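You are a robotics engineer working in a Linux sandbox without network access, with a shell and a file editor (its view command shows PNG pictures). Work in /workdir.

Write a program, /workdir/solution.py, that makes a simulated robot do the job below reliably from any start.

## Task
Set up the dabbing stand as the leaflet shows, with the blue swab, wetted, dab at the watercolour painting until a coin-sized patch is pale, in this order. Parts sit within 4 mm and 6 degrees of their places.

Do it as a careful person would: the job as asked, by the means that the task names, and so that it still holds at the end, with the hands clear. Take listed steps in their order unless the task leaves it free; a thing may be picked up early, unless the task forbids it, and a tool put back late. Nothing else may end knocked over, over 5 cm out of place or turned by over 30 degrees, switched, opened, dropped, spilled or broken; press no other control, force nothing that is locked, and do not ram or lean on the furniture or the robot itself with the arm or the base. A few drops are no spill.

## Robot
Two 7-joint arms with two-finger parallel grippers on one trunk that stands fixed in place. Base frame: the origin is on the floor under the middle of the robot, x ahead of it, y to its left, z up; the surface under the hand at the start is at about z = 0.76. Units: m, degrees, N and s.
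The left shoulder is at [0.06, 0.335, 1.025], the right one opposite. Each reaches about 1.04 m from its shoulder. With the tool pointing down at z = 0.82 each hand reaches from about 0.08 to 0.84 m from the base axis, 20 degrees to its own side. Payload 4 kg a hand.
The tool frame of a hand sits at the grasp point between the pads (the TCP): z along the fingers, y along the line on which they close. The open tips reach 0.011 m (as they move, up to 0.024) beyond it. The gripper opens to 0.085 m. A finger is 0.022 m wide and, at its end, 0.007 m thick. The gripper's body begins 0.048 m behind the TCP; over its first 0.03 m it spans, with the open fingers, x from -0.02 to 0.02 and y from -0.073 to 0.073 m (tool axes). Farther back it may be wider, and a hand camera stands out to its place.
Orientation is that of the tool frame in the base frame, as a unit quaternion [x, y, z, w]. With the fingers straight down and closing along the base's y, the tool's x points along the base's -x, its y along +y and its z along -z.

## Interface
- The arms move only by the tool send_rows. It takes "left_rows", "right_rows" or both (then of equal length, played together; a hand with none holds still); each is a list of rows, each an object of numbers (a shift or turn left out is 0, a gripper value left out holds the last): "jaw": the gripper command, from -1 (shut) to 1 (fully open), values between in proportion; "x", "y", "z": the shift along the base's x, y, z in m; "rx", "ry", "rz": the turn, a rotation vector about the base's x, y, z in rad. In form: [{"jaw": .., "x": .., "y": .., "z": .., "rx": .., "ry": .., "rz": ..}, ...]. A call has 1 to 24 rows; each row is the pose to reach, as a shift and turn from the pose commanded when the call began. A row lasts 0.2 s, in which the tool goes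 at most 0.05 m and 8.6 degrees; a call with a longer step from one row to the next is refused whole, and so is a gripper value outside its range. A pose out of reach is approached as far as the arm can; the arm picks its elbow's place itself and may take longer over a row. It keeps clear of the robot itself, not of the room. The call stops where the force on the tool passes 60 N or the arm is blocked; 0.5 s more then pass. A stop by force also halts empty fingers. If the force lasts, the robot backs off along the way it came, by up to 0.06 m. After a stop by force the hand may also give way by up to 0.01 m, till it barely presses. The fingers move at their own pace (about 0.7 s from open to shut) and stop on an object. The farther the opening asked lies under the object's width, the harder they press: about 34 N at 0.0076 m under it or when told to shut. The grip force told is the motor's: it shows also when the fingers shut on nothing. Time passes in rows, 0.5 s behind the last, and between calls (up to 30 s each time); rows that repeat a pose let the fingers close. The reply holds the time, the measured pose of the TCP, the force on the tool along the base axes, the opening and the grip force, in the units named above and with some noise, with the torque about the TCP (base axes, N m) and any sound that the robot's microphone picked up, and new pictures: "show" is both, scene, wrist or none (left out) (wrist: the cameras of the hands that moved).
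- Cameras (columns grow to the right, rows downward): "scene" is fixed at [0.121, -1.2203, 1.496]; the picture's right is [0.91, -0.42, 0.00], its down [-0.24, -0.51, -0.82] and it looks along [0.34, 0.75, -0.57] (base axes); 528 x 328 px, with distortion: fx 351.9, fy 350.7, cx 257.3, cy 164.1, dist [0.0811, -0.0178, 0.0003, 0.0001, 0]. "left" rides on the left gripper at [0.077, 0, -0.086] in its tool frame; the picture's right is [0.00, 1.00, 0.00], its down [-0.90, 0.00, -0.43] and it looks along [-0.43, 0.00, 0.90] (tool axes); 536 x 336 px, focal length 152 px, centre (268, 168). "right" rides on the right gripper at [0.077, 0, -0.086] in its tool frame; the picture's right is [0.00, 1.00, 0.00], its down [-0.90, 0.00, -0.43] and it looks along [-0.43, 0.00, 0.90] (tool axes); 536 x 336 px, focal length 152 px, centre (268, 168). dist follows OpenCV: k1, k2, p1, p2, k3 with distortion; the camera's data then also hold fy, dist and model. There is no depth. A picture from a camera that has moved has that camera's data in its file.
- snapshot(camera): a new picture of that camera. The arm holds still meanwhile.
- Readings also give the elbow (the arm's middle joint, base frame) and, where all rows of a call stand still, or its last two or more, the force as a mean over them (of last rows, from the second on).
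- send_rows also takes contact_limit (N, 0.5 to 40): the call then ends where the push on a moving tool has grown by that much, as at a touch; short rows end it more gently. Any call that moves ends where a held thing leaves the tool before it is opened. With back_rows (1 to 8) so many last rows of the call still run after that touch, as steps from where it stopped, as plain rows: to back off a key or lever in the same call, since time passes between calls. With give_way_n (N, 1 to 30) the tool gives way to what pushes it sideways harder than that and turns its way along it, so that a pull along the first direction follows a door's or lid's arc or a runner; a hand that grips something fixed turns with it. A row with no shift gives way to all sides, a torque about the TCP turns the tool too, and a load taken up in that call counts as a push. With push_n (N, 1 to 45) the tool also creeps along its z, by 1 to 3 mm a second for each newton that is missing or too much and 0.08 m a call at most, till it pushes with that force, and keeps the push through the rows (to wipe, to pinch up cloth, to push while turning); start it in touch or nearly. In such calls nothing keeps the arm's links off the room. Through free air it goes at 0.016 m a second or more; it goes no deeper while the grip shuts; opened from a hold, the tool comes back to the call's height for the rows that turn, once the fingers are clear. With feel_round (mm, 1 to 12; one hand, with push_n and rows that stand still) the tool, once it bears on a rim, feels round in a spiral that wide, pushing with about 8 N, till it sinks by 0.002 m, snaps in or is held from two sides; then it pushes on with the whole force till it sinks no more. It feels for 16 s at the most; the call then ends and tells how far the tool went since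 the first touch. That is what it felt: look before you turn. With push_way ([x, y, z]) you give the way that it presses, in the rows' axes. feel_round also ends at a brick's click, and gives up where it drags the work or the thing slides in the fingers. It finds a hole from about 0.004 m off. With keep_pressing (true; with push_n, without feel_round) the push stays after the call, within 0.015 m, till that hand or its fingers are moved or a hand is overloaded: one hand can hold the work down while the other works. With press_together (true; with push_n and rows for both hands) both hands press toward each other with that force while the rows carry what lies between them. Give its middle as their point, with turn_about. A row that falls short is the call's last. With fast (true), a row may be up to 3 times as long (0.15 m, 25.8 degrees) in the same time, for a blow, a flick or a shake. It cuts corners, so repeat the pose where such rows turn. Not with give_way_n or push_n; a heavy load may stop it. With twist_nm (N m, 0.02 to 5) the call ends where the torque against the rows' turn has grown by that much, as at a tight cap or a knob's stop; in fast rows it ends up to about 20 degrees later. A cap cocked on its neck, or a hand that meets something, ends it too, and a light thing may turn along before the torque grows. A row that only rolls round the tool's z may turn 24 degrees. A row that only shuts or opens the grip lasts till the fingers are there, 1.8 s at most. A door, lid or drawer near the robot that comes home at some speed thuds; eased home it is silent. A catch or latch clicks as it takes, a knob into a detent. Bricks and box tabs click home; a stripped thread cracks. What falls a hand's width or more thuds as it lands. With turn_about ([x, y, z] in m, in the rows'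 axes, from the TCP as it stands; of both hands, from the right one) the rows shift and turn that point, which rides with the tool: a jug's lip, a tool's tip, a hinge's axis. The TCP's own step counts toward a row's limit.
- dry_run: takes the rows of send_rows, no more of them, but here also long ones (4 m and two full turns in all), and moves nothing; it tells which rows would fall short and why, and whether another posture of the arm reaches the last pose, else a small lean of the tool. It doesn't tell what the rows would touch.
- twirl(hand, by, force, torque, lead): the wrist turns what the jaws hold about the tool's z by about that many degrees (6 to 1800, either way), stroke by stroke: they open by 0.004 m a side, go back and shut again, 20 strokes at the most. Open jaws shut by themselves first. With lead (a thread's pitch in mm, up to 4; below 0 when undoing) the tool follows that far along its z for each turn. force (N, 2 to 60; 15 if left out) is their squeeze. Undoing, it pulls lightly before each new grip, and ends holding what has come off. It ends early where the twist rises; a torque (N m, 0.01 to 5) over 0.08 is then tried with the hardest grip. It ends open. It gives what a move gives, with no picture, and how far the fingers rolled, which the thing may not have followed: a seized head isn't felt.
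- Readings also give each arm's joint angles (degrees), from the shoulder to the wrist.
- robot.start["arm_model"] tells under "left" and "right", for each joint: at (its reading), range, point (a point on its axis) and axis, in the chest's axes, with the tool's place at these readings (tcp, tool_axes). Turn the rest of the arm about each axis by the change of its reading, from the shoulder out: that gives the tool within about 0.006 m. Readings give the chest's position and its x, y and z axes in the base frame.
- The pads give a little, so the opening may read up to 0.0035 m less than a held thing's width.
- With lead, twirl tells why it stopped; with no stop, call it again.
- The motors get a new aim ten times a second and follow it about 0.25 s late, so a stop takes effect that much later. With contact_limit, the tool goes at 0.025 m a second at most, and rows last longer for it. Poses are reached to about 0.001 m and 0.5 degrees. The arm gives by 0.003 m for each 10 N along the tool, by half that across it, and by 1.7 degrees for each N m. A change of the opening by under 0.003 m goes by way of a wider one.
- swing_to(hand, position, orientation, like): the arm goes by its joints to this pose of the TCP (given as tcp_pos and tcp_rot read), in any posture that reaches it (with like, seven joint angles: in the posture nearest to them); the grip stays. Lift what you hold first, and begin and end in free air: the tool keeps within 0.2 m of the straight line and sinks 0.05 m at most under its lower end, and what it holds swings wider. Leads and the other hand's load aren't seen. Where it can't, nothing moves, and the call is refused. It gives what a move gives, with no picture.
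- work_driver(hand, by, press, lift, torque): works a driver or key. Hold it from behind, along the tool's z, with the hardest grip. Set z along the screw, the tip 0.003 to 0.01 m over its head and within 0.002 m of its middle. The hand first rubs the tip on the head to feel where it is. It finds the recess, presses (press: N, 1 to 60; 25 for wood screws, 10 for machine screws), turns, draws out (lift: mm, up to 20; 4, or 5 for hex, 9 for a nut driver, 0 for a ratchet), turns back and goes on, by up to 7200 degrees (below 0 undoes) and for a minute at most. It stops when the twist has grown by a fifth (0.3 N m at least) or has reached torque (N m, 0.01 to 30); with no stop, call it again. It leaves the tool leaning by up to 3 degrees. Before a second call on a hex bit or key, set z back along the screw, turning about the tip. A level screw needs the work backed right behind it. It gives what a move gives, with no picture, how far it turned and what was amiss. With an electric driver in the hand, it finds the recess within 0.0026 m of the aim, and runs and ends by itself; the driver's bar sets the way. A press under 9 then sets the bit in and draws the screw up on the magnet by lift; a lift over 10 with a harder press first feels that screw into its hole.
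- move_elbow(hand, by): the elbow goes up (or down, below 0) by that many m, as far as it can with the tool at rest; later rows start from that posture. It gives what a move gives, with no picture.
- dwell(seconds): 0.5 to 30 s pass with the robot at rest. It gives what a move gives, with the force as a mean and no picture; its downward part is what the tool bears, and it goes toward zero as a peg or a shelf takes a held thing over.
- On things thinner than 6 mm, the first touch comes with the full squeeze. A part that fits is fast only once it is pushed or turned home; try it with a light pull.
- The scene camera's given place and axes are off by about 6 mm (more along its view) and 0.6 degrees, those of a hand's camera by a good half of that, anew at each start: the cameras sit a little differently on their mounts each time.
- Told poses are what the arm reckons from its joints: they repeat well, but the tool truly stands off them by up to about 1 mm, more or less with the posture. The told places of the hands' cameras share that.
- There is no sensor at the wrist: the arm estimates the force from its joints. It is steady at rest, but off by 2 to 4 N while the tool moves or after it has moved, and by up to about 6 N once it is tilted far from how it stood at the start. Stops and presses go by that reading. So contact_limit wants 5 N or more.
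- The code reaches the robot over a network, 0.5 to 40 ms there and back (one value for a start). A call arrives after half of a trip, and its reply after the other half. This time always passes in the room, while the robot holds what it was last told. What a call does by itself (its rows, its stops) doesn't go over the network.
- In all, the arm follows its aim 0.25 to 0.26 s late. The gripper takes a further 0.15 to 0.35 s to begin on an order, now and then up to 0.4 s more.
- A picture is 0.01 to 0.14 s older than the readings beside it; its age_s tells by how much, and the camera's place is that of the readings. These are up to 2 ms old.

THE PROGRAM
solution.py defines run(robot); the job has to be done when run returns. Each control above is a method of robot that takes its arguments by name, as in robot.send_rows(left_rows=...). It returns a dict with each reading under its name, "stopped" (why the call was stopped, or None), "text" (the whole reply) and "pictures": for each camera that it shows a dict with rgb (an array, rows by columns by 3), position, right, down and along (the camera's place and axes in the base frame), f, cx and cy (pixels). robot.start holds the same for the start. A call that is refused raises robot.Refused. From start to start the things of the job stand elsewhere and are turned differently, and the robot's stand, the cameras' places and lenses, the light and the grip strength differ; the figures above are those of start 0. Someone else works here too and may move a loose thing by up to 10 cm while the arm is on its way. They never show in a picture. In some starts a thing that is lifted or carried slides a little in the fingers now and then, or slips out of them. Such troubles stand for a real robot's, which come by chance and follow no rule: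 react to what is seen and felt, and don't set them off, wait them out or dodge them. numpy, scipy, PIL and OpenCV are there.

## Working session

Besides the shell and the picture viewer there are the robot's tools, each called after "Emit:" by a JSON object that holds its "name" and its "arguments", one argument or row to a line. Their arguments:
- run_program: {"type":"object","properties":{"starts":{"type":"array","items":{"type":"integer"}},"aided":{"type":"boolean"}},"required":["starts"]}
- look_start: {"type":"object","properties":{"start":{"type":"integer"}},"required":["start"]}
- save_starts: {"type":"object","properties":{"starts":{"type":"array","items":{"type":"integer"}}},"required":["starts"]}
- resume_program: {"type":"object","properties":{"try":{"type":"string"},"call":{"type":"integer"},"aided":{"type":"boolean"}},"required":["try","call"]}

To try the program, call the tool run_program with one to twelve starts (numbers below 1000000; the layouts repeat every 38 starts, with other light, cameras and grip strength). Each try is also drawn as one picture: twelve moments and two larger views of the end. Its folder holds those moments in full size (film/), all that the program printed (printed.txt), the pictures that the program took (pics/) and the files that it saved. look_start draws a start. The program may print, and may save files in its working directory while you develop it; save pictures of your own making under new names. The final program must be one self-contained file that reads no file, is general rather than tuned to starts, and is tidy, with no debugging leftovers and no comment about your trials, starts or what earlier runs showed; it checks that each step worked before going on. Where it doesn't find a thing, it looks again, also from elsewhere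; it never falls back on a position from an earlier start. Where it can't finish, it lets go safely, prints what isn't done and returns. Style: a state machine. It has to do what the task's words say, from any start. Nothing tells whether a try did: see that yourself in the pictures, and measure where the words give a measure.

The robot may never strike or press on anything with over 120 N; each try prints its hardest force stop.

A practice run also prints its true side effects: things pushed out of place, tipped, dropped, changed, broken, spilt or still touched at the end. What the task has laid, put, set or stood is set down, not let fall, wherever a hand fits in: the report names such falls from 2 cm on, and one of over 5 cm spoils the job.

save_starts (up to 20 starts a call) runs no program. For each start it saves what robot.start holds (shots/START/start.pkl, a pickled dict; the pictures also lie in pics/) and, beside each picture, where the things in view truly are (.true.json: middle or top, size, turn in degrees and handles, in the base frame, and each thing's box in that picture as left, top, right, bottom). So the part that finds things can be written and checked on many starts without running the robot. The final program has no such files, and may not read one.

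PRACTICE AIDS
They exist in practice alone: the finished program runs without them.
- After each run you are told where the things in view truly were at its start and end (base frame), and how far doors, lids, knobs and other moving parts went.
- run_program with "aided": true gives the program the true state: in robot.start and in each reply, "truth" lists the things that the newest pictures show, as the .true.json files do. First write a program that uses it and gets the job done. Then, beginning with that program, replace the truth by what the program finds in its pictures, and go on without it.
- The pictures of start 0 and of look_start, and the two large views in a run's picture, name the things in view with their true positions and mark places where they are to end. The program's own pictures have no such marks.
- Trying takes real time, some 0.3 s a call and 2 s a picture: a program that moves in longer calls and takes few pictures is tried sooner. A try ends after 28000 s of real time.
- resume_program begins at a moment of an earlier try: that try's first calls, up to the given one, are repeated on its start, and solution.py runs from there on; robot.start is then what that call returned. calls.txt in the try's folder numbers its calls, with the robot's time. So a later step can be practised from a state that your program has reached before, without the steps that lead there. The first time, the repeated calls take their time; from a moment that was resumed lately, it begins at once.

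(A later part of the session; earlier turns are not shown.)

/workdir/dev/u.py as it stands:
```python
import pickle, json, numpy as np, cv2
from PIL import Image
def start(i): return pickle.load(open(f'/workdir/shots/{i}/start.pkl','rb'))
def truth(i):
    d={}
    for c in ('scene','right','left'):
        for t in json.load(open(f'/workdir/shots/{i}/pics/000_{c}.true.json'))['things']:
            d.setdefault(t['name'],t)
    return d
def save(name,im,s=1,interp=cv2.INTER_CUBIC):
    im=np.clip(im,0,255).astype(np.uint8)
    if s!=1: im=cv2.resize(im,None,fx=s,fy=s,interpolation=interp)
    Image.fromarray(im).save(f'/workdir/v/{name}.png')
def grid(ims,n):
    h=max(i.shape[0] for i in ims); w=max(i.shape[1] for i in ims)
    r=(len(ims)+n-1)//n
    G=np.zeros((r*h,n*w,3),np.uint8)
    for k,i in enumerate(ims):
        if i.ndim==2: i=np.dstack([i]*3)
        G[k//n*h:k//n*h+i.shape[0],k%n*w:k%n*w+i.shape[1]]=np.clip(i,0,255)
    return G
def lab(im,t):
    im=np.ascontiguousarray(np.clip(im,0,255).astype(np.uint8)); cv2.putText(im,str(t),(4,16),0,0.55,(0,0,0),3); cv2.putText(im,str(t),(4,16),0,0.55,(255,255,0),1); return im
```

View /workdir/v/c.png

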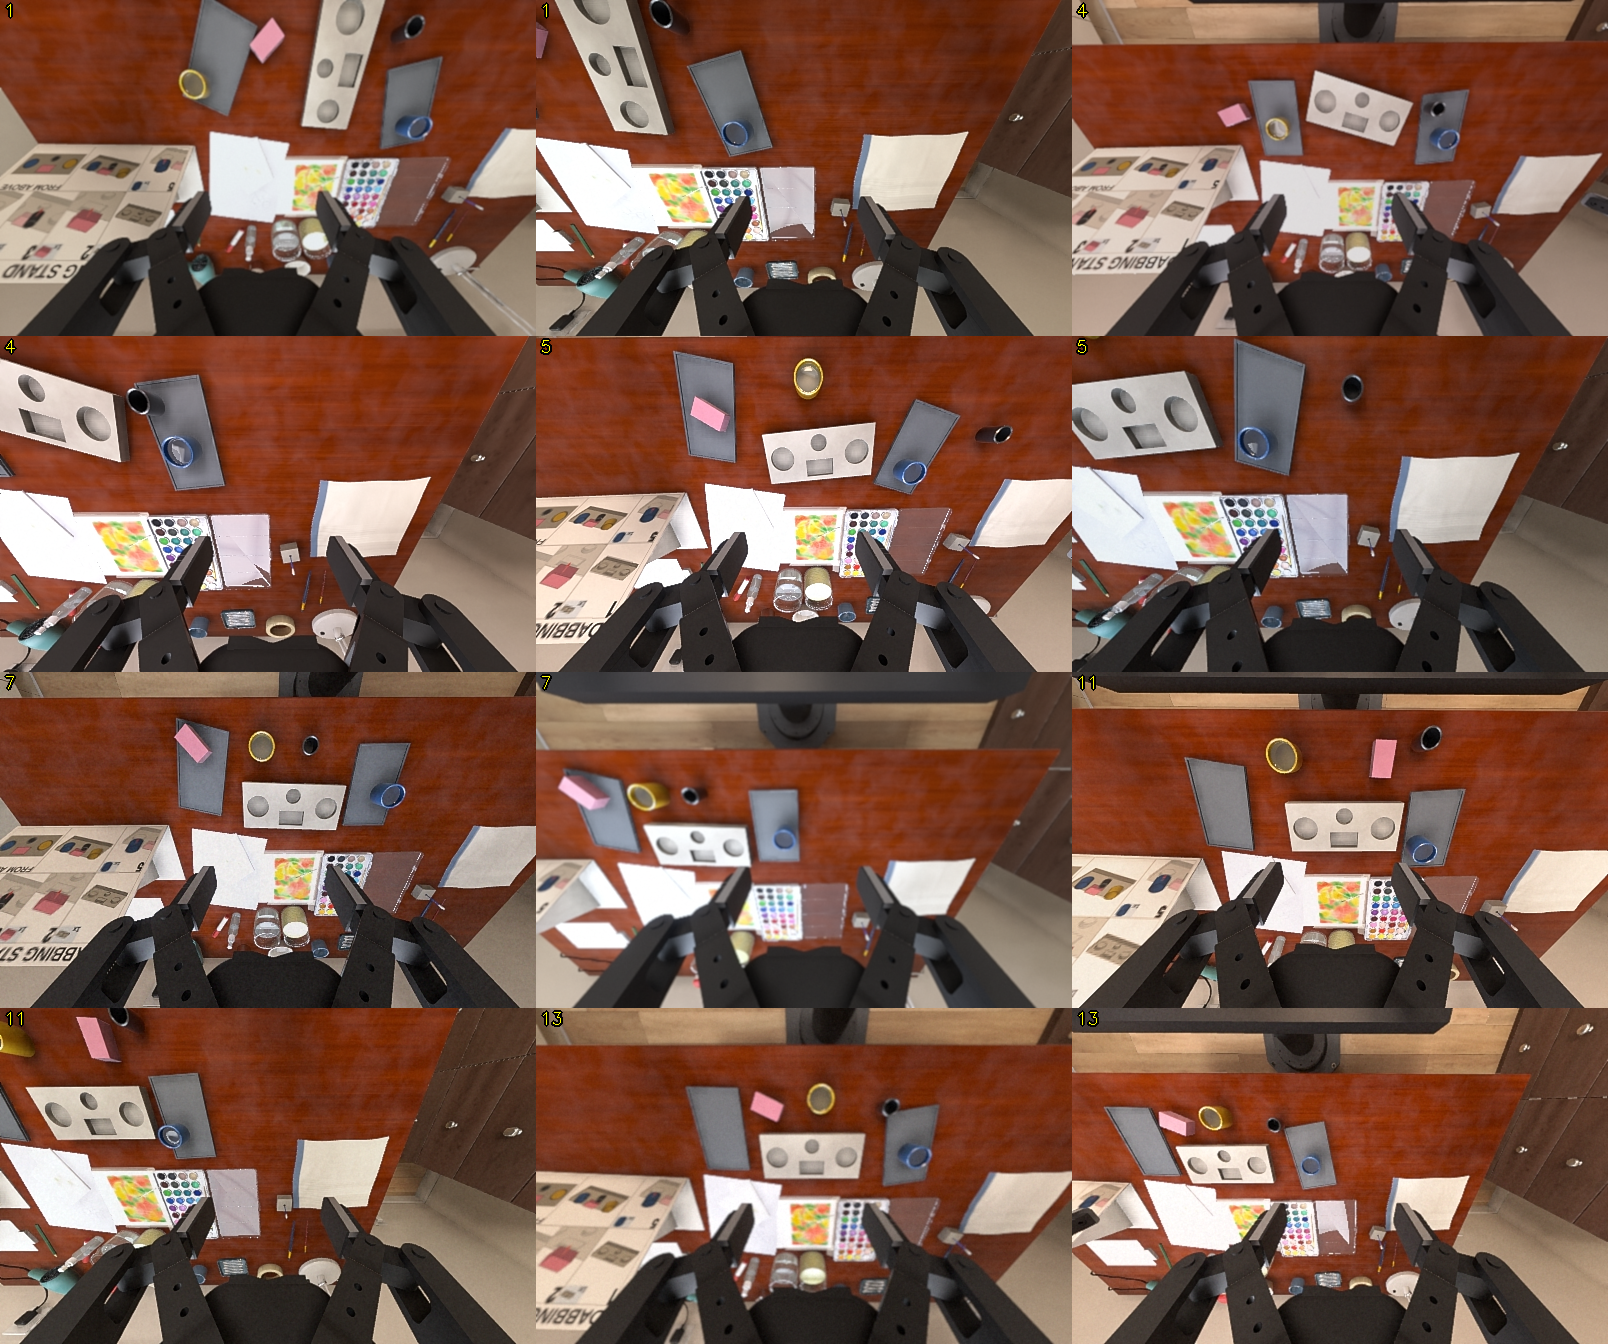

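```bash
cd /workdir/dev; cat > xlib.py <<'EOF'
import math, pickle, time
import numpy as np, cv2
from scipy.spatial.transform import Rotation as Rot
R0=np.diag([-1.,1.,-1.])
def ori(yaw,tilt=0.,az=None):
    az=yaw if az is None else az
    ax=np.array([math.sin(math.radians(az)),-math.cos(math.radians(az)),0])
    return Rot.from_rotvec(ax*math.radians(tilt)).as_matrix()@Rot.from_euler('z',yaw,degrees=True).as_matrix()@R0
class X:
    def __init__(s,robot):
        s.r=robot; s.last=robot.start; s.log=[]
        s.T={}
        s.note(robot.start,'start')
    def note(s,o,tag):
        if 'left_tcp_pos' in o: s.last=o
        for t in o.get('truth',[]) or []:
            if isinstance(t,dict): s.T[t['name']]=t
        if o.get('pictures'): s.log.append((tag,o))
        return o
    def dump(s): pickle.dump(s.log,open('log.pkl','wb'))
    def pos(s,h): return np.array(s.last[h+'_tcp_pos'])
    def rot(s,h): return Rot.from_quat(s.last[h+'_tcp_rot']).as_matrix()
    def send(s,h,rows,tag='',**k):
        o=s.r.send_rows(**{h+'_rows':rows},**k); s.note(o,tag)
        if o['stopped']: print('   STOP',tag,o['stopped'])
        return o
    def move(s,h,p=None,R=None,jaw=None,v=0.04,w=7.,hold=0,tag='',**k):
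        p0=s.pos(h);R_=s.rot(h)
        d=np.zeros(3) if p is None else np.array(p)-p0
        rv=np.zeros(3) if R is None else Rot.from_matrix(R@R_.T).as_rotvec()
        n=max(1,math.ceil(max(np.linalg.norm(d)/v,np.degrees(np.linalg.norm(rv))/w)))
        fr=[(i+1)/n for i in range(n)]+[1.]*hold
        b=0.
        while fr:
            ch,fr=fr[:24],fr[24:]
            rows=[]
            for f in ch:
                q=dict(zip(('x','y','z','rx','ry','rz'),map(float,np.r_[d,rv]*(f-b))))
                if jaw is not None: q['jaw']=jaw
                rows.append(q)
            kk=dict(k)
            if fr: kk.pop('show',None)
            o=s.send(h,rows,tag,**kk); b=ch[-1]
            if o['stopped']: break
        return o
    def snap(s,c,tag=''):
        return s.note(s.r.snapshot(camera=c),tag)
    def st(s,h,tag=''):
        o=s.last
        print(tag,'t=%.1f'%o['clock'],o[h+'_tcp_pos'],'F',o[h+'_contact_force'],'w',o[h+'_grip_width'],o[h+'_grasp_force'],'q',o[h+'_joint angles'])
EOF
cat > e1.py <<'EOF'
def run(robot):
    x=X(robot)
    print([t['name'] for t in robot.start['truth']][:3] if isinstance(robot.start['truth'],list) else robot.start['truth'].keys())
    try:
        o=x.move('left',[0.55,0.35,1.0],ori(0),tag='l0')
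        print(o['text']); print(o.keys())
        o=x.move('left',[0.68,0.289,0.90],ori(0,20),tag='swab1',show='wrist'); x.st('left')
        o=x.move('left',[0.74,0.289,0.85],ori(0,30),tag='swab2',show='wrist'); x.st('left')
        o=x.move('left',[0.775,0.289,0.835],ori(0,30),tag='swab3',show='both',v=0.02); x.st('left')
        o=x.move('left',[0.70,0.289,0.90],ori(0,30)); x.st('left')
        o=x.move('left',[0.45,0.40,1.0],ori(0)); x.st('left')
        for yaw,z in [(0,0.93),(-45,0.90),(-90,0.88),(-135,0.90),(-180,0.88),(-90,0.85),(0,0.85)]:
            x.move('right',[0.473,-0.099,z],ori(yaw),tag=f'stand{yaw}',show='wrist'); x.st('right')
        x.move('right',[0.60,-0.16,0.92],ori(0)); 
        x.move('right',[0.72,-0.16,0.85],ori(0),tag='paint',show='wrist'); x.st('right')
        x.move('right',[0.45,-0.3,0.98],ori(0)); 
        x.move('right',[0.45,-0.68,0.98],ori(0,20)); x.st('right')
        x.move('right',[0.50,-0.70,0.98],ori(0,35),tag='leaf',show='wrist'); x.st('right')
        x.move('right',[0.52,-0.62,0.98],ori(0,35),tag='leaf',show='wrist'); x.st('right')
        x.move('right',[0.52,-0.76,0.98],ori(0,35),tag='leaf',show='wrist'); x.st('right')
        o=robot.dry_run(left_rows=[{'x':0.28,'y':-0.56,'z':-0.18}]); print(o)
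        o=robot.dwell(seconds=1); print(o['text'])
        o=x.snap('scene'); print(o['text'],o.keys())
    finally: x.dump()
EOF
cat xlib.py e1.py > ../solution.py
```

```text
(no output)
```

Emit:
{"name": "run_program", "arguments": {
  "starts": [0],
  "aided": true
}}

```text
start 0: the program ran to its end; ended at 40 s after 23 calls; force stops 0; side effects: none; picture: runs/003_start0/film.png
truly, at the start (base frame, m): stone dabbing stand middle [0.473, -0.099, 0.772], turned 4.0 degrees; pink blotting block middle [0.309, -0.175, 0.774], turned 93.0 degrees; yellow rinse cup middle [0.322, -0.268, 0.782], turned 142.0 degrees; blue water cup middle [0.464, 0.027, 0.788], turned 136.0 degrees; black swab pot middle [0.491, -0.27, 0.78], turned -53.0 degrees; blue swab middle [0.78, 0.289, 0.803], turned -79.0 degrees; watercolour painting middle [0.729, -0.222, 0.761], its own corners [[0.627, -0.073, 0.76], [0.627, -0.37, 0.76], [0.83, -0.37, 0.76], [0.83, -0.073, 0.76]], 100% lying open; bottom strip of masking tape middle [0.627, -0.156, 0.76], its own corners [[0.615, -0.065, 0.76], [0.615, -0.246, 0.76], [0.639, -0.245, 0.761], [0.638, -0.065, 0.76]], 100% lying open; yellow cup board middle [0.439, -0.378, 0.765], turned -94.0 degrees; blue cup board middle [0.439, 0.041, 0.765], turned -87.0 degrees; folded paper towel middle [0.643, -0.338, 0.763], its own corners [[0.567, -0.391, 0.761], [0.638, -0.433, 0.761], [0.636, -0.432, 0.761], [0.566, -0.39, 0.761]], 35% lying open; used cotton swab middle [0.699, -0.111, 0.765], turned -62.0 degrees; pencil sketch of a flower middle [0.706, -0.366, 0.76], its own corners [[0.578, -0.236, 0.76], [0.545, -0.448, 0.76], [0.83, -0.497, 0.76], [0.869, -0.279, 0.76]], 100% lying open; left strip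 of masking tape middle [0.744, -0.076, 0.761], its own corners [[0.616, -0.064, 0.76], [0.616, -0.089, 0.76], [0.867, -0.086, 0.76], [0.876, -0.063, 0.76]], 100% lying open; watercolour paint box middle [0.753, 0.009, 0.767], turned -89.0 degrees; paint box lid middle [0.75, 0.161, 0.763], turned to 180.0 degrees (shut 0.0, open 180.0)
truly, at the end (base frame, m): blue water cup middle [0.464, 0.027, 0.788], turned 136.0 degrees; black swab pot middle [0.491, -0.27, 0.78], turned -53.0 degrees; blue swab middle [0.78, 0.289, 0.803], turned -79.0 degrees; watercolour painting middle [0.729, -0.222, 0.761], its own corners [[0.627, -0.073, 0.76], [0.627, -0.37, 0.76], [0.83, -0.37, 0.76], [0.83, -0.073, 0.76]], 100% lying open; dabbing stand leaflet middle [0.628, -0.703, 0.893], turned -86.0 degrees; painting rag middle [0.647, 0.458, 0.761], its own corners [[0.528, 0.577, 0.761], [0.536, 0.339, 0.761], [0.757, 0.344, 0.761], [0.75, 0.581, 0.761]], 100% lying open; stone swab holder middle [0.78, 0.289, 0.772], turned -79.0 degrees; yellow cup board middle [0.439, -0.378, 0.765], turned -94.0 degrees; blank practice sheet middle [0.884, -0.725, 0.76], its own corners [[0.81, -0.62, 0.76], [0.81, -0.83, 0.76], [0.958, -0.83, 0.76], [0.958, -0.62, 0.76]], 100% lying open; blue cup board middle [0.439, 0.041, 0.765], turned -87.0 degrees
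truly, parts that move: paint box lid turns from 0 (shut) to 180 (open) degrees: 180 at the start, 180 to 180 on the way, 180 at the end
 0.289, 0.803], 'size': [0.005, 0.005, 0.074], 'yaw': -79.0, 'tilt': 0, 'foot_top_z': [0.766, 0.84]}, {'name': 'watercolour painting', 'centre': [0.729, -0.222, 0.761], 'corners': [[0.83, -0.37, 0.76], [0.83, -0.073, 0.76], [0.627, -0.073, 0.76], [0.627, -0.37, 0.76]], 'top_z': 0.763, 'own_corners': [[0.627, -0.073, 0.76], [0.627, -0.37, 0.76], [0.83, -0.37, 0.76], [0.83, -0.073, 0.76]], 'lies_open': 1.0}, {'name': 'dabbing stand leaflet', 'centre': [0.628, -0.703, 0.893], 'size': [0.42, 0.193, 0.265], 'yaw': -86.0, 'tilt': 0, 'foot_top_z': [0.76, 1.025]}, {'name': 'painting rag', 'centre': [0.647, 0.458, 0.761], 'corners': [[0.757, 0.344, 0.761], [0.75, 0.581, 0.761], [0.528, 0.577, 0.761], [0.536, 0.339, 0.761]], 'top_z': 0.762, 'own_corners': [[0.528, 0.577, 0.761], [0.536, 0.339, 0.761], [0.757, 0.344, 0.761], [0.75, 0.581, 0.761]], 'lies_open': 1.0}, {'name': 'stone swab holder', 'centre': [0.78, 0.289, 0.772], 'size': [0.044, 0.044, 0.024], 'yaw': -79.0, 'tilt': 0, 'foot_top_z': [0.76, 0.784]}, {'name': 'yellow cup board', 'centre': [0.439, -0.378, 0.765], 'size': [0.11, 0.19, 0.01], 'yaw': -94.0, 'tilt': 0, 'foot_top_z': [0.76, 0.77]}, {'name': 'blank practice sheet', 'centre': [0.884, -0.725, 0.76], 'corners': [[0.958, -0.83, 0.76], [0.958, -0.62, 0.76], [0.81, -0.62, 0.76], [0.81, -0.83, 0.76]], 'top_z': 0.76, 'own_corners': [[0.81, -0.62, 0.76], [0.81, -0.83, 0.76], [0.958, -0.83, 0.76], [0.958, -0.62, 0.76]], 'lies_open': 1.0}, {'name': 'blue cup board', 'centre': [0.439, 0.041, 0.765], 'size': [0.11, 0.19, 0.01], 'yaw': -87.0, 'tilt': 0, 'foot_top_z': [0.76, 0.77]}], 'pictures': {}}
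clock: 40.2
left_tcp_pos: [0.45, 0.4003, 0.9996]
left_tcp_rot: [-0.001, 1.0, -0.002, -0.002]
left_contact_force: [-0.9, -0.6, -1.1]
left_mean force: [-0.39, -0.63, -1.07]
left_ft_torque: [0.14, -0.25, 0.13]
left_grip_width: 0.0851
left_grasp_force: 0.0
left_joint angles: [-46.8, 22.0, -50.1, 96.8, 17.7, 69.8, 172.3]
left_elbow: [0.159, 0.447, 1.417]
right_tcp_pos: [0.52, -0.7257, 0.9795]
right_tcp_rot: [0.002, 0.954, 0.001, 0.3]
right_contact_force: [-1.7, -0.5, -0.8]
right_mean force: [-1.81, -0.6, -0.67]
right_ft_torque: [-0.06, -0.14, 0.09]
right_grip_width: 0.0851
right_grasp_force: 0.2
right_joint angles: [-84.4, 86.8, -123.6, 87.8, 90.5, 88.9, 175.4]
right_elbow: [0.0863, -0.7489, 1.0541]
chest position: [-0.0001, -0.0001, 1.0246]
chest axes: [[1.0, 0.0, 0.0], [0.0, 1.0, 0.0], [0.0, 0.0, 1.0]]
taken dict_keys(['stopped', 'text', 'taken', 'truth', 'pictures'])
```

```bash
cd /workdir/runs/003_start0; ls . pics film | head -60; cut -c1-260 printed.txt | grep -v '^left_\|^right_\|^chest' | head -50; head -5 calls.txt | cut -c1-200; cd /workdir/dev; python3 -c "
from u import *
L=pickle.load(open('../runs/003_start0/log.pkl','rb'))
ims=[lab(p['rgb'],t) for t,o in L[1:] for c,p in o['pictures'].items() if c!='scene']
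print(len(ims))
save('a',grid(ims[:12],3))
save('b',grid([cv2.resize(i[::-1,::-1],None,fx=1.5,fy=1.5,interpolation=cv2.INTER_CUBIC) for i in ims[11:]],2))
"
```

```text
.:
calls.txt
film
film.png
log.pkl
pics
printed.txt
solution.py

film:
00_0s.png
01_6s.png
02_6s.png
03_13s.png
04_18s.png
05_25s.png
06_25s.png
07_30s.png
08_35s.png
09_40s.png
10_40s.png
11_40s.png

pics:
000_left.json
000_left.png
000_right.json
000_right.png
000_scene.json
000_scene.png
002_left.json
002_left.png
003_left.json
003_left.png
004_left.json
004_left.png
004_scene.json
004_scene.png
007_right.json
007_right.png
008_right.json
008_right.png
010_right.json
010_right.png
011_right.json
011_right.png
012_right.json
012_right.png
014_right.json
014_right.png
015_right.json
015_right.png
018_right.json
018_right.png
022_right.json
022_right.png
024_right.json
024_right.png
025_right.json
025_right.png
['stone dabbing stand', 'pink blotting block', 'yellow rinse cup']
clock: 1.9
left joints allow a turn about the tool's z of: [40.0, -360.0]
dict_keys(['stopped', 'text', 'clock', 'left_tcp_pos', 'left_tcp_rot', 'left_contact_force', 'left_ft_torque', 'left_grip_width', 'left_grasp_force', 'left_joint angles', 'left_elbow', 'right_tcp_pos', 'right_tcp_rot', 'right_contact_force', 'right_ft_torque',
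 t=3.5 [0.6806, 0.2882, 0.9008] F [0.6, 0.6, 0.9] w 0.0851 0.1 q [-11.0, 39.9, -26.7, 85.4, 30.6, 41.1, 152.2]
 t=4.6 [0.739, 0.2897, 0.8491] F [1.2, -1.3, 4.7] w 0.0851 0.1 q [-6.4, 45.7, -17.8, 87.5, 39.3, 22.1, 143.8]
 t=5.6 [0.776, 0.2886, 0.8355] F [-0.9, -0.7, 3.1] w 0.0851 0.0 q [-6.6, 51.0, -19.6, 79.1, 39.0, 25.6, 146.4]
 t=6.8 [0.6998, 0.2889, 0.8999] F [1.7, -0.2, 1.7] w 0.0851 0.0 q [-7.0, 37.1, -18.8, 93.6, 36.6, 24.4, 144.4]
 t=9.0 [0.4493, 0.4011, 0.9993] F [0.5, -1.9, -0.4] w 0.0851 0.1 q [-47.1, 21.8, -50.3, 97.1, 17.5, 69.4, 172.5]
 t=10.4 [0.4729, -0.0989, 0.9296] F [-0.1, 0.8, 0.7] w 0.0851 0.0 q [-2.6, 39.4, -54.0, 90.0, 33.7, 68.2, 121.9]
 t=12.5 [0.4732, -0.0992, 0.9011] F [-0.9, -0.7, -0.7] w 0.0851 0.1 q [3.6, 37.1, -41.0, 92.7, 27.0, 60.4, 82.7]
 t=14.4 [0.4724, -0.0989, 0.8796] F [-1.7, 0.3, 1.1] w 0.0851 0.1 q [11.2, 35.5, -28.0, 94.7, 19.6, 54.7, 43.5]
 t=16.4 [0.4734, -0.0995, 0.8998] F [-0.3, 0.9, -0.3] w 0.0851 0.0 q [18.0, 31.9, -16.7, 93.4, 10.5, 56.2, 7.0]
 t=18.3 [0.4735, -0.0988, 0.8797] F [0.0, 0.4, 0.7] w 0.0851 0.0 q [26.4, 32.4, -4.3, 95.3, 3.1, 52.4, -32.1]
 t=21.4 [0.4723, -0.099, 0.85] F [0.3, 0.1, -0.3] w 0.0851 0.0 q [11.9, 38.1, -27.3, 96.7, 22.0, 50.6, 41.8]
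 t=24.5 [0.4735, -0.0987, 0.8507] F [-0.5, 0.7, 0.0] w 0.0851 0.1 q [-1.0, 46.1, -51.1, 95.9, 41.3, 58.8, 115.8]
 t=27.2 [0.7203, -0.1593, 0.8497] F [-1.3, -0.6, -1.2] w 0.0851 0.0 q [3.2, 68.6, -46.5, 36.6, 42.6, 85.2, 151.0]
 t=33.5 [0.4502, -0.6794, 0.9798] F [-0.2, -0.9, -0.9] w 0.0851 0.1 q [-91.6, 65.0, -102.0, 91.3, 65.9, 80.2, 175.3]
 t=35.5 [0.4994, -0.7007, 0.9788] F [-2.8, 0.2, 1.1] w 0.0851 0.0 q [-94.5, 71.5, -103.6, 94.3, 72.8, 66.5, 175.7]
 t=36.8 [0.5197, -0.6195, 0.9807] F [-2.2, -2.1, -0.1] w 0.0851 0.1 q [-90.2, 67.2, -103.0, 103.6, 76.0, 63.1, 160.5]
 t=38.7 [0.52, -0.7258, 0.9792] F [-1.8, -0.7, -0.8] w 0.0851 0.0 q [-84.4, 86.9, -123.7, 87.7, 90.5, 88.9, 175.5]
{'stopped': None, 'text': 'left hand would fall short: row 1 (row 1: joint 4 at its end (1 is at the shoulder); short by 0.128 m and 0.0 degrees; no clear posture reaches the last pose from here; it does with the tool turned by [-21.0, -21.0, 0.0] degrees abou
clock: 40.2
taken dict_keys(['stopped', 'text', 'taken', 'truth', 'pictures'])
1 1.9 s send_rows
2 3.5 s send_rows
3 4.6 s send_rows
4 5.6 s send_rows
5 6.8 s send_rows
14
```

View /workdir/v/a.png

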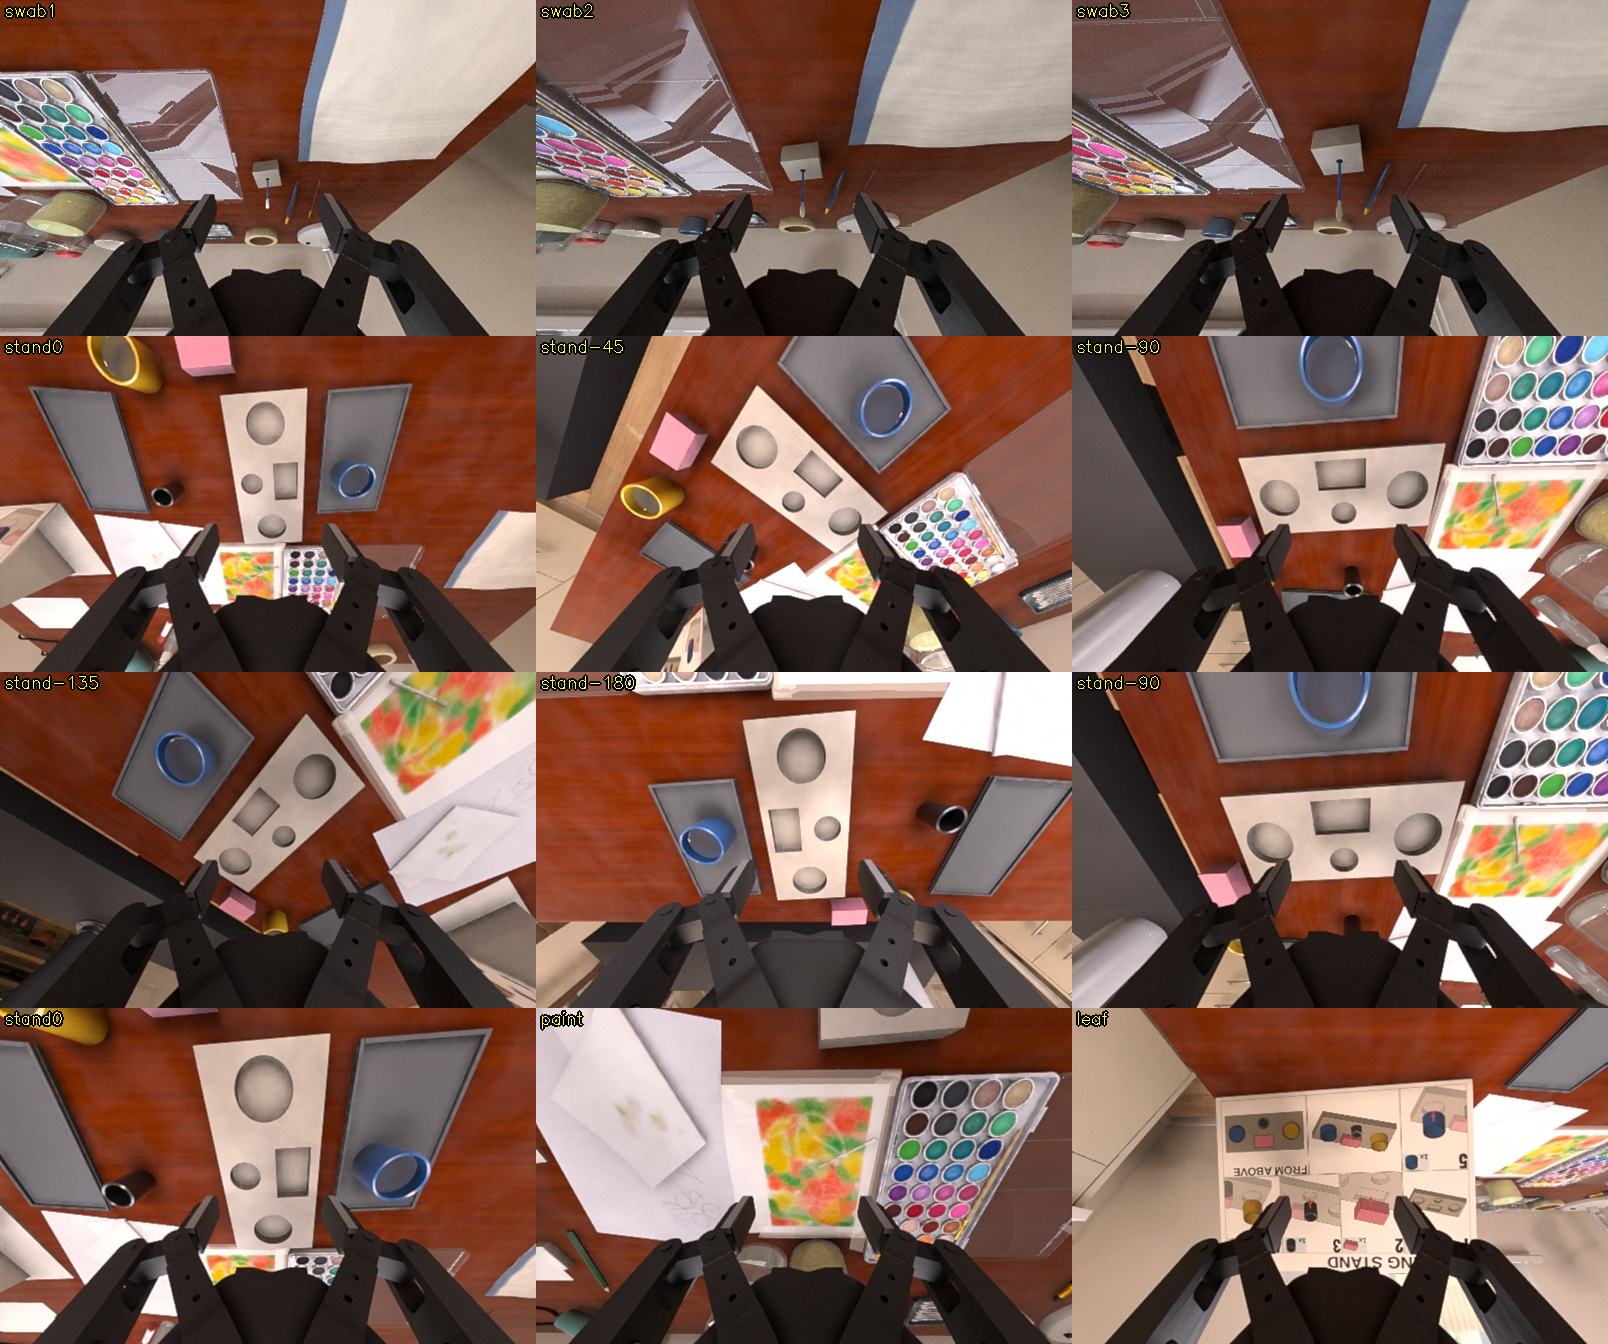

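View /workdir/v/b.png

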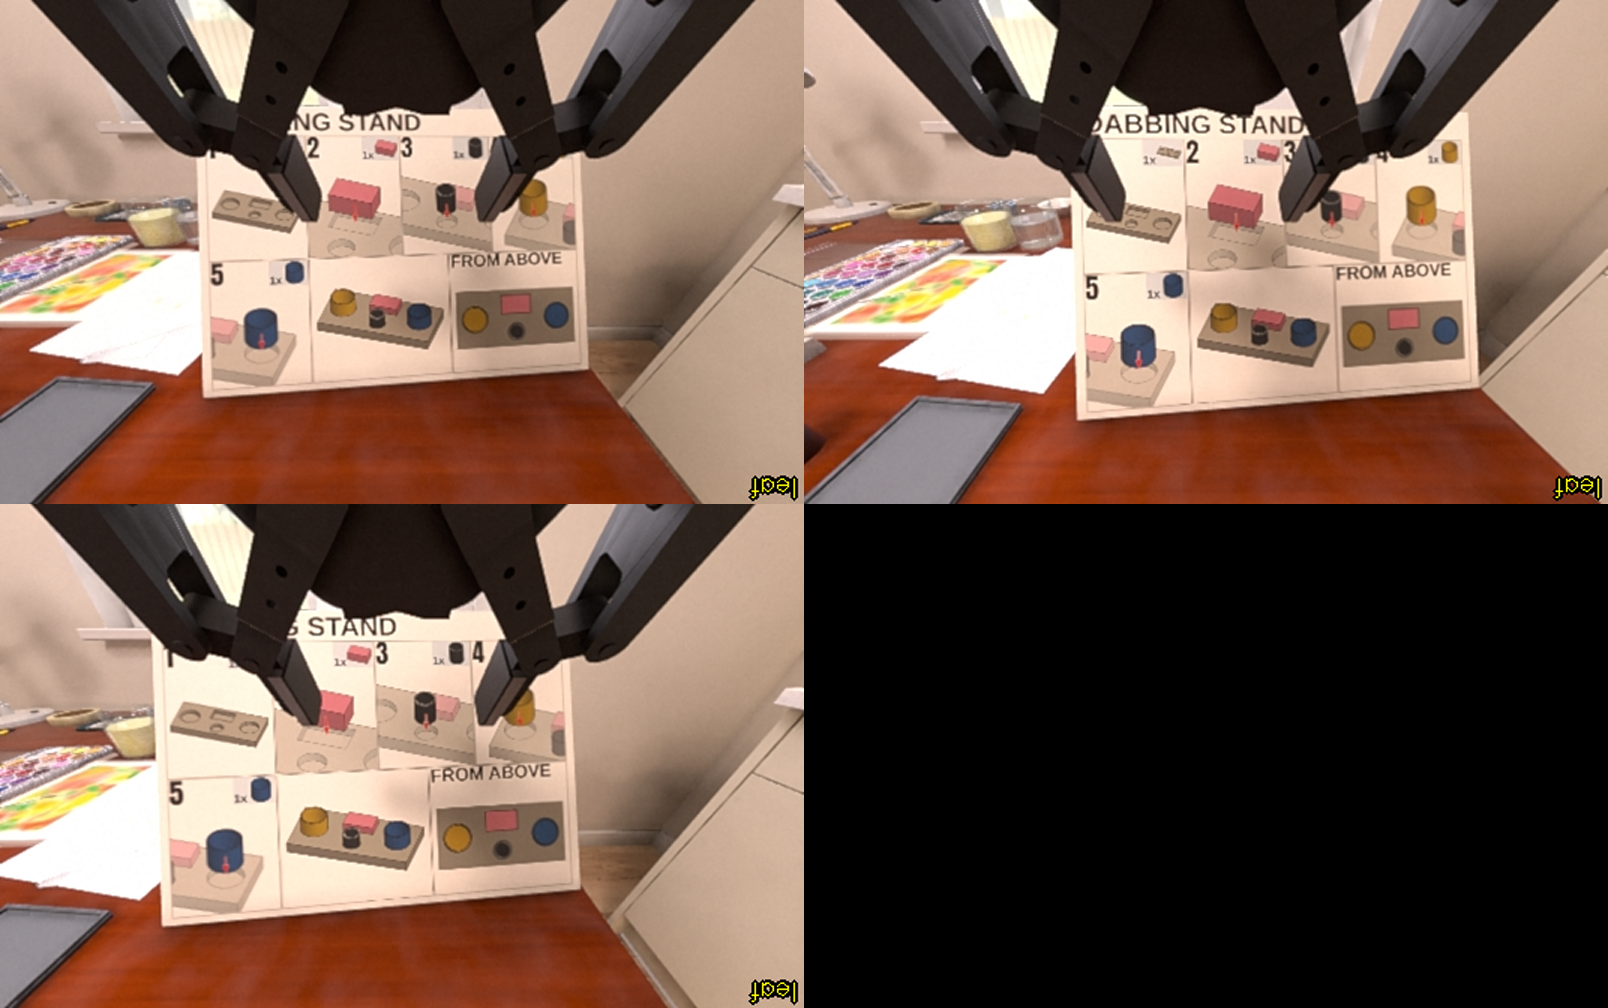

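```bash
cd /workdir/dev; cat >> u.py <<'EOF'
def proj(p,P):
    d=np.asarray(P,float)-p['position']
    z=d@p['along']
    return np.stack([p['cx']+p['f']*(d@p['right'])/z, p['cy']+p['f']*(d@p['down'])/z],-1)
def ortho(p,c,yaw,z,w,h,res):
    a=np.radians(yaw); ex=np.array([np.cos(a),np.sin(a),0]); ey=np.array([-np.sin(a),np.cos(a),0])
    xs=(np.arange(int(w/res))+.5)*res-w/2; ys=-((np.arange(int(h/res))+.5)*res-h/2)
    P=np.array([c[0],c[1],z])+xs[None,:,None]*ex+ys[:,None,None]*ey
    uv=proj(p,P).astype(np.float32)
    return cv2.remap(np.asarray(p['rgb']),uv[...,0],uv[...,1],cv2.INTER_CUBIC)
def load(run):
    import glob
    return pickle.load(open(sorted(glob.glob(f'/workdir/runs/{run}*/log.pkl'))[-1],'rb'))
EOF
python3 -c "
from u import *
L=load('003')
ims=[]
for t,o in L:
    if t.startswith('stand'):
        im=ortho(o['pictures']['right'],(0.473,-0.099),4,0.784,0.26,0.13,0.0005)
        ims.append(lab(im,t))
save('a',grid(ims[:6],3))
o=[o for t,o in L if t=='swab3'][0]
p=o['pictures']['left']
print(proj(p,[[0.78,0.289,0.84],[0.78,0.289,0.784]]))
a=cv2.resize(p['rgb'][110:240,220:320],None,fx=5,fy=5,interpolation=cv2.INTER_CUBIC)
o=[o for t,o in L if t=='paint'][0]
b=ortho(o['pictures']['right'],(0.729,-0.18),-90,0.761,0.28,0.26,0.0004)
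save('b',grid([a,b],2))
"
```

```text
[[268.0186522  219.25027037]
 [268.10883804 159.40058414]]
```

View /workdir/v/a.png

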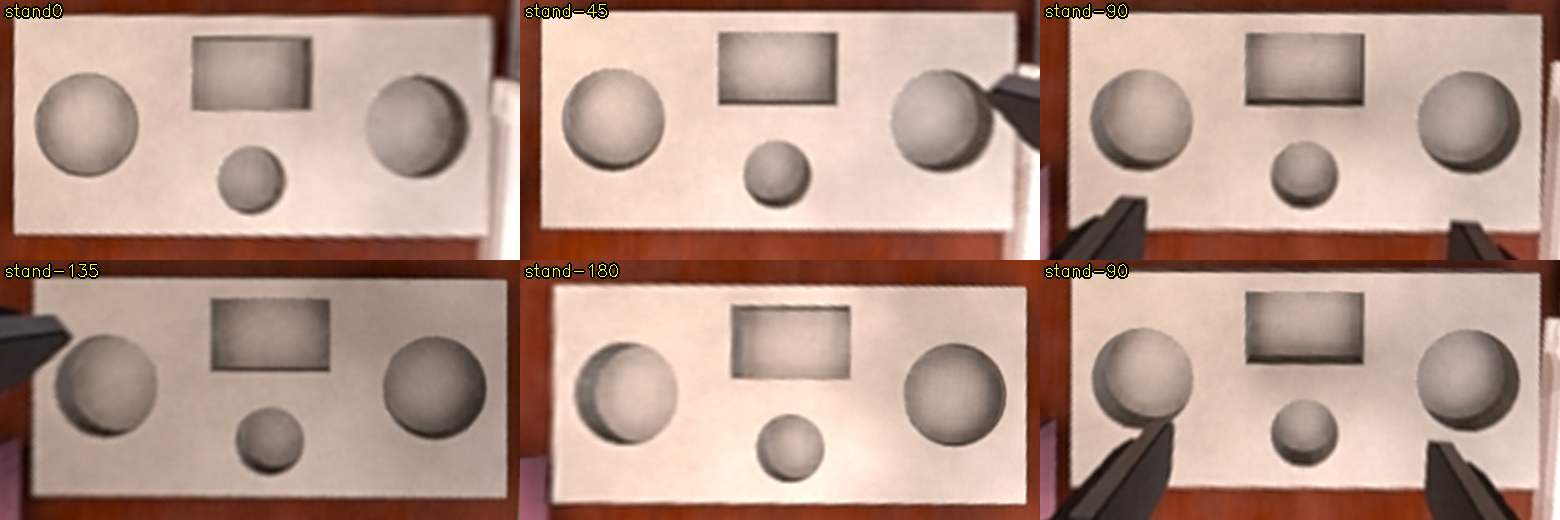

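View /workdir/v/b.png

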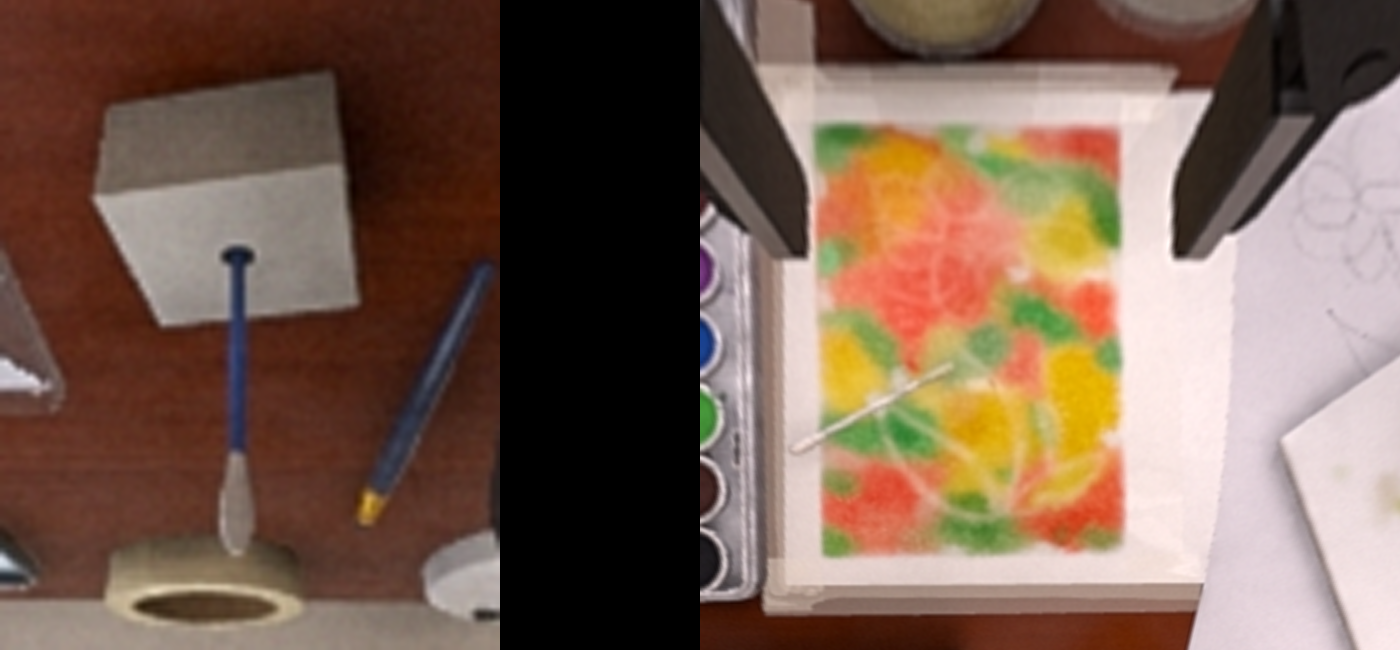

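```bash
cd /workdir/dev; cat > e2.py <<'EOF'
def run(robot):
    x=X(robot)
    try:
        S=np.array([0.780,0.289,0.])
        R=ori(0,35)
        z=R[:,2]
        def tcp(g,R): return np.array(g)-R[:,2]*0.021
        g=S+[0,0,0.812]
        x.move('left',[0.6,0.3,0.95],R)
        x.move('left',tcp(g,R)-z*0.05,R,jaw=-0.3,show='wrist',tag='pre'); x.st('left')
        x.move('left',tcp(g,R),R,v=0.01,hold=1,show='wrist',tag='at'); x.st('left')
        o=x.send('left',[{'jaw':-1}]*3,show='wrist',tag='shut'); x.st('left','shut')
        x.move('left',tcp(g,R)+[0,0,0.04],R,v=0.005,show='wrist',tag='lift'); x.st('left')
        print(x.T['blue swab'])
        x.move('left',tcp(g,R)+[-0.05,-0.05,0.09],R,show='both',tag='up'); x.st('left')
        print(x.T['blue swab'])
        R=ori(-38,35)
        x.move('left',tcp([0.464,0.027,0.89],R),R,v=0.03,show='both',tag='overcup'); x.st('left')
        print(x.T['blue swab'])
        for zz in (0.86,0.845,0.835):
            x.move('left',tcp([0.464,0.027,zz],R),R,v=0.005,hold=2,show='wrist',tag='dip%.3f'%zz); x.st('left')
        print(x.T['blue swab'])
        x.move('left',tcp([0.464,0.027,0.89],R),R,v=0.01,show='wrist',tag='wet'); x.st('left')
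        x.move('left',tcp([0.745,-0.135,0.85],R),R,v=0.03,show='both',tag='overp'); x.st('left')
        print(x.T['blue swab'])
        x.move('left',tcp([0.745,-0.135,0.814],R),R,v=0.01,hold=3,show='wrist',tag='near'); x.st('left')
        for k in range(12):
            o=x.send('left',[{'z':-0.001}]*5)
            print(k,o['left_tcp_pos'],o.get('left_mean force'),o['left_contact_force'],o['left_grip_width'])
            if o['left_mean force'][2]>5: break
        x.snap('left','press'); print(x.T['blue swab'])
        o=x.send('left',[{'z':0.01},{'z':0.02},{'z':0.02,'x':0.01,'y':0.01}],show='wrist',tag='after'); x.st('left')
        print(x.T['blue swab']); print(x.T['watercolour painting'])
    finally: x.dump()
EOF
cat xlib.py e2.py > ../solution.py
```

```text
(no output)
```

Emit:
{"name": "run_program", "arguments": {
  "starts": [0],
  "aided": true
}}

```text
start 0: the program ran to its end; ended at 45 s after 27 calls; force stops 0; side effects: none; picture: runs/004_start0/film.png
truly, at the start (base frame, m): stone dabbing stand middle [0.473, -0.099, 0.772], turned 4.0 degrees; pink blotting block middle [0.309, -0.175, 0.774], turned 93.0 degrees; yellow rinse cup middle [0.322, -0.268, 0.782], turned 142.0 degrees; blue water cup middle [0.464, 0.027, 0.788], turned 136.0 degrees; black swab pot middle [0.491, -0.27, 0.78], turned -53.0 degrees; blue swab middle [0.78, 0.289, 0.803], turned -79.0 degrees; watercolour painting middle [0.729, -0.222, 0.761], its own corners [[0.627, -0.073, 0.76], [0.627, -0.37, 0.76], [0.83, -0.37, 0.76], [0.83, -0.073, 0.76]], 100% lying open; bottom strip of masking tape middle [0.627, -0.156, 0.76], its own corners [[0.615, -0.065, 0.76], [0.615, -0.246, 0.76], [0.639, -0.245, 0.761], [0.638, -0.065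, 0.76]], 100% lying open; yellow cup board middle [0.439, -0.378, 0.765], turned -94.0 degrees; blue cup board middle [0.439, 0.041, 0.765], turned -87.0 degrees; folded paper towel middle [0.643, -0.338, 0.763], its own corners [[0.567, -0.391, 0.761], [0.638, -0.433, 0.761], [0.636, -0.432, 0.761], [0.566, -0.39, 0.761]], 35% lying open; used cotton swab middle [0.699, -0.111, 0.765], turned -62.0 degrees; pencil sketch of a flower middle [0.706, -0.366, 0.76], its own corners [[0.578, -0.236, 0.76], [0.545, -0.448, 0.76], [0.83, -0.497, 0.76], [0.869, -0.279, 0.76]], 100% lying open; left strip of masking tape middle [0.744, -0.076, 0.761], its own corners [[0.616, -0.064, 0.76], [0.616, -0.089, 0.76], [0.867, -0.086, 0.76], [0.876, -0.063, 0.76]], 100% lying open; watercolour paint box middle [0.753, 0.009, 0.767], turned -89.0 degrees; paint box lid middle [0.75, 0.161, 0.763], turned to 180.0 degrees (shut 0.0, open 180.0)
truly, at the end (base frame, m): stone dabbing stand middle [0.473, -0.099, 0.772], turned 4.0 degrees; pink blotting block middle [0.309, -0.175, 0.774], turned 93.0 degrees; yellow rinse cup middle [0.322, -0.268, 0.782], turned 142.0 degrees; blue water cup middle [0.464, 0.027, 0.788], turned 136.0 degrees; black swab pot middle [0.491, -0.27, 0.78], turned -53.0 degrees; blue swab middle [0.755, -0.124, 0.814], turned -114.0 degrees; watercolour painting middle [0.729, -0.222, 0.761], its own corners [[0.627, -0.073, 0.76], [0.627, -0.37, 0.76], [0.83, -0.37, 0.76], [0.83, -0.073, 0.76]], 100% lying open; used cotton swab middle [0.699, -0.111, 0.765], turned -62.0 degrees; left strip of masking tape middle [0.744, -0.076, 0.761], its own corners [[0.616, -0.064, 0.76], [0.616, -0.089, 0.76], [0.867, -0.086, 0.76], [0.876, -0.063, 0.76]],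 100% lying open; top strip of masking tape middle [0.83, -0.148, 0.76], its own corners [[0.818, -0.063, 0.76], [0.819, -0.23, 0.761], [0.841, -0.238, 0.76], [0.843, -0.062, 0.76]], 100% lying open; right strip of masking tape middle [0.728, -0.226, 0.761], its own corners [[0.628, -0.216, 0.76], [0.628, -0.239, 0.761], [0.828, -0.236, 0.761], [0.829, -0.214, 0.76]], 100% lying open; watercolour paint box middle [0.753, 0.009, 0.767], turned -89.0 degrees; dimpled rinse jar middle [0.885, -0.141, 0.81], turned -78.0 degrees; bottom strip of masking tape middle [0.627, -0.156, 0.76], its own corners [[0.615, -0.065, 0.76], [0.615, -0.246, 0.76], [0.639, -0.245, 0.761], [0.638, -0.065, 0.76]], 100% lying open; faceted jar of clean water middle [0.892, -0.236, 0.81], turned -78.0 degrees; round brush no. 6 middle [0.761, 0.07, 0.77], turned -1.0 degrees
truly, parts that move: paint box lid turns from 0 (shut) to 180 (open) degrees: 180 at the start, 180 to 180 on the way, 180 at the end
543, 0.0338, 0.8765] F [0.1, -0.2, 2.6] w 0.0048 31.1 q [51.2, 24.5, 19.5, 129.1, 50.3, -11.9, 129.4]
 t=17.5 [0.4544, 0.0347, 0.8618] F [2.3, -0.8, 0.1] w 0.0048 30.8 q [52.2, 27.0, 21.6, 130.0, 46.2, -15.4, 133.9]
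 t=18.8 [0.4545, 0.0347, 0.8524] F [0.7, 0.0, 3.2] w 0.0048 30.3 q [54.9, 29.2, 25.0, 131.0, 42.6, -18.8, 136.2]
{'name': 'blue swab', 'centre': [0.464, 0.028, 0.827], 'size': [0.005, 0.005, 0.074], 'yaw': -116.0, 'tilt': 0, 'foot_top_z': [0.79, 0.864]}
 t=20.6 [0.4553, 0.0339, 0.9081] F [1.5, 0.7, 1.4] w 0.0048 30.3 q [36.1, 19.4, 0.1, 126.3, 57.3, -1.3, 124.2]
 t=23.4 [0.7351, -0.1279, 0.8661] F [-1.0, -0.8, 1.0] w 0.0048 30.7 q [18.4, 63.0, -38.7, 56.4, 49.0, 37.7, 158.1]
{'name': 'blue swab', 'centre': [0.744, -0.134, 0.841], 'size': [0.005, 0.005, 0.074], 'yaw': -116.0, 'tilt': 1, 'foot_top_z': [0.804, 0.878]}
 t=25.4 [0.7351, -0.127, 0.8313] F [2.1, -0.4, 2.7] w 0.0048 30.5 q [18.5, 65.0, -36.7, 58.3, 50.8, 33.2, 156.4]
0 [0.7354, -0.1271, 0.83] [1.53, 0.66, 3.31] [1.4, 0.6, 3.2] 0.0048
1 [0.7353, -0.1269, 0.8293] [1.11, 0.12, 2.49] [0.4, -0.1, 2.5] 0.0048
2 [0.7352, -0.127, 0.8281] [1.43, 0.11, 1.35] [1.9, 0.0, 1.6] 0.0048
3 [0.7354, -0.1274, 0.8272] [2.14, -0.93, 3.54] [1.6, -0.9, 4.1] 0.0048
4 [0.7352, -0.1272, 0.8262] [1.81, -0.47, 3.79] [2.1, -0.2, 3.7] 0.0048
5 [0.7353, -0.1272, 0.8253] [2.63, 0.35, 3.36] [2.6, 0.3, 3.7] 0.0048
6 [0.7352, -0.1272, 0.824] [2.8, 0.37, 2.3] [2.4, 0.4, 2.0] 0.0048
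7 [0.7351, -0.1271, 0.8233] [0.19, 0.55, 3.18] [-0.1, 0.2, 3.1] 0.0048
8 [0.7353, -0.1273, 0.8224] [0.65, 1.16, 0.81] [0.7, 1.1, 0.5] 0.0048
9 [0.7354, -0.1273, 0.8224] [0.09, 0.62, 2.73] [-0.1, 0.5, 3.1] 0.0048
10 [0.7353, -0.1274, 0.8223] [-0.2, 0.94, 4.15] [0.0, 0.7, 4.4] 0.0048
11 [0.7355, -0.1275, 0.8223] [-1.2, 1.1, 5.92] [-0.9, 1.3, 6.0] 0.0048
{'name': 'blue swab', 'centre': [0.745, -0.134, 0.797], 'size': [0.005, 0.005, 0.074], 'yaw': -114.0, 'tilt': 1, 'foot_top_z': [0.76, 0.834]}
 t=44.9 [0.7452, -0.1172, 0.8395] F [0.8, 0.1, 1.7] w 0.0048 30.5 q [17.1, 65.1, -38.2, 57.0, 50.0, 34.6, 159.0]
{'name': 'blue swab', 'centre': [0.755, -0.124, 0.814], 'size': [0.005, 0.005, 0.074], 'yaw': -114.0, 'tilt': 1, 'foot_top_z': [0.777, 0.851]}
{'name': 'watercolour painting', 'centre': [0.729, -0.222, 0.761], 'corners': [[0.83, -0.37, 0.76], [0.83, -0.073, 0.76], [0.627, -0.073, 0.76], [0.627, -0.37, 0.76]], 'top_z': 0.763, 'own_corners': [[0.627, -0.073, 0.76], [0.627, -0.37, 0.76], [0.83, -0.37, 0.76], [0.83, -0.073, 0.76]], 'lies_open': 1.0}
```

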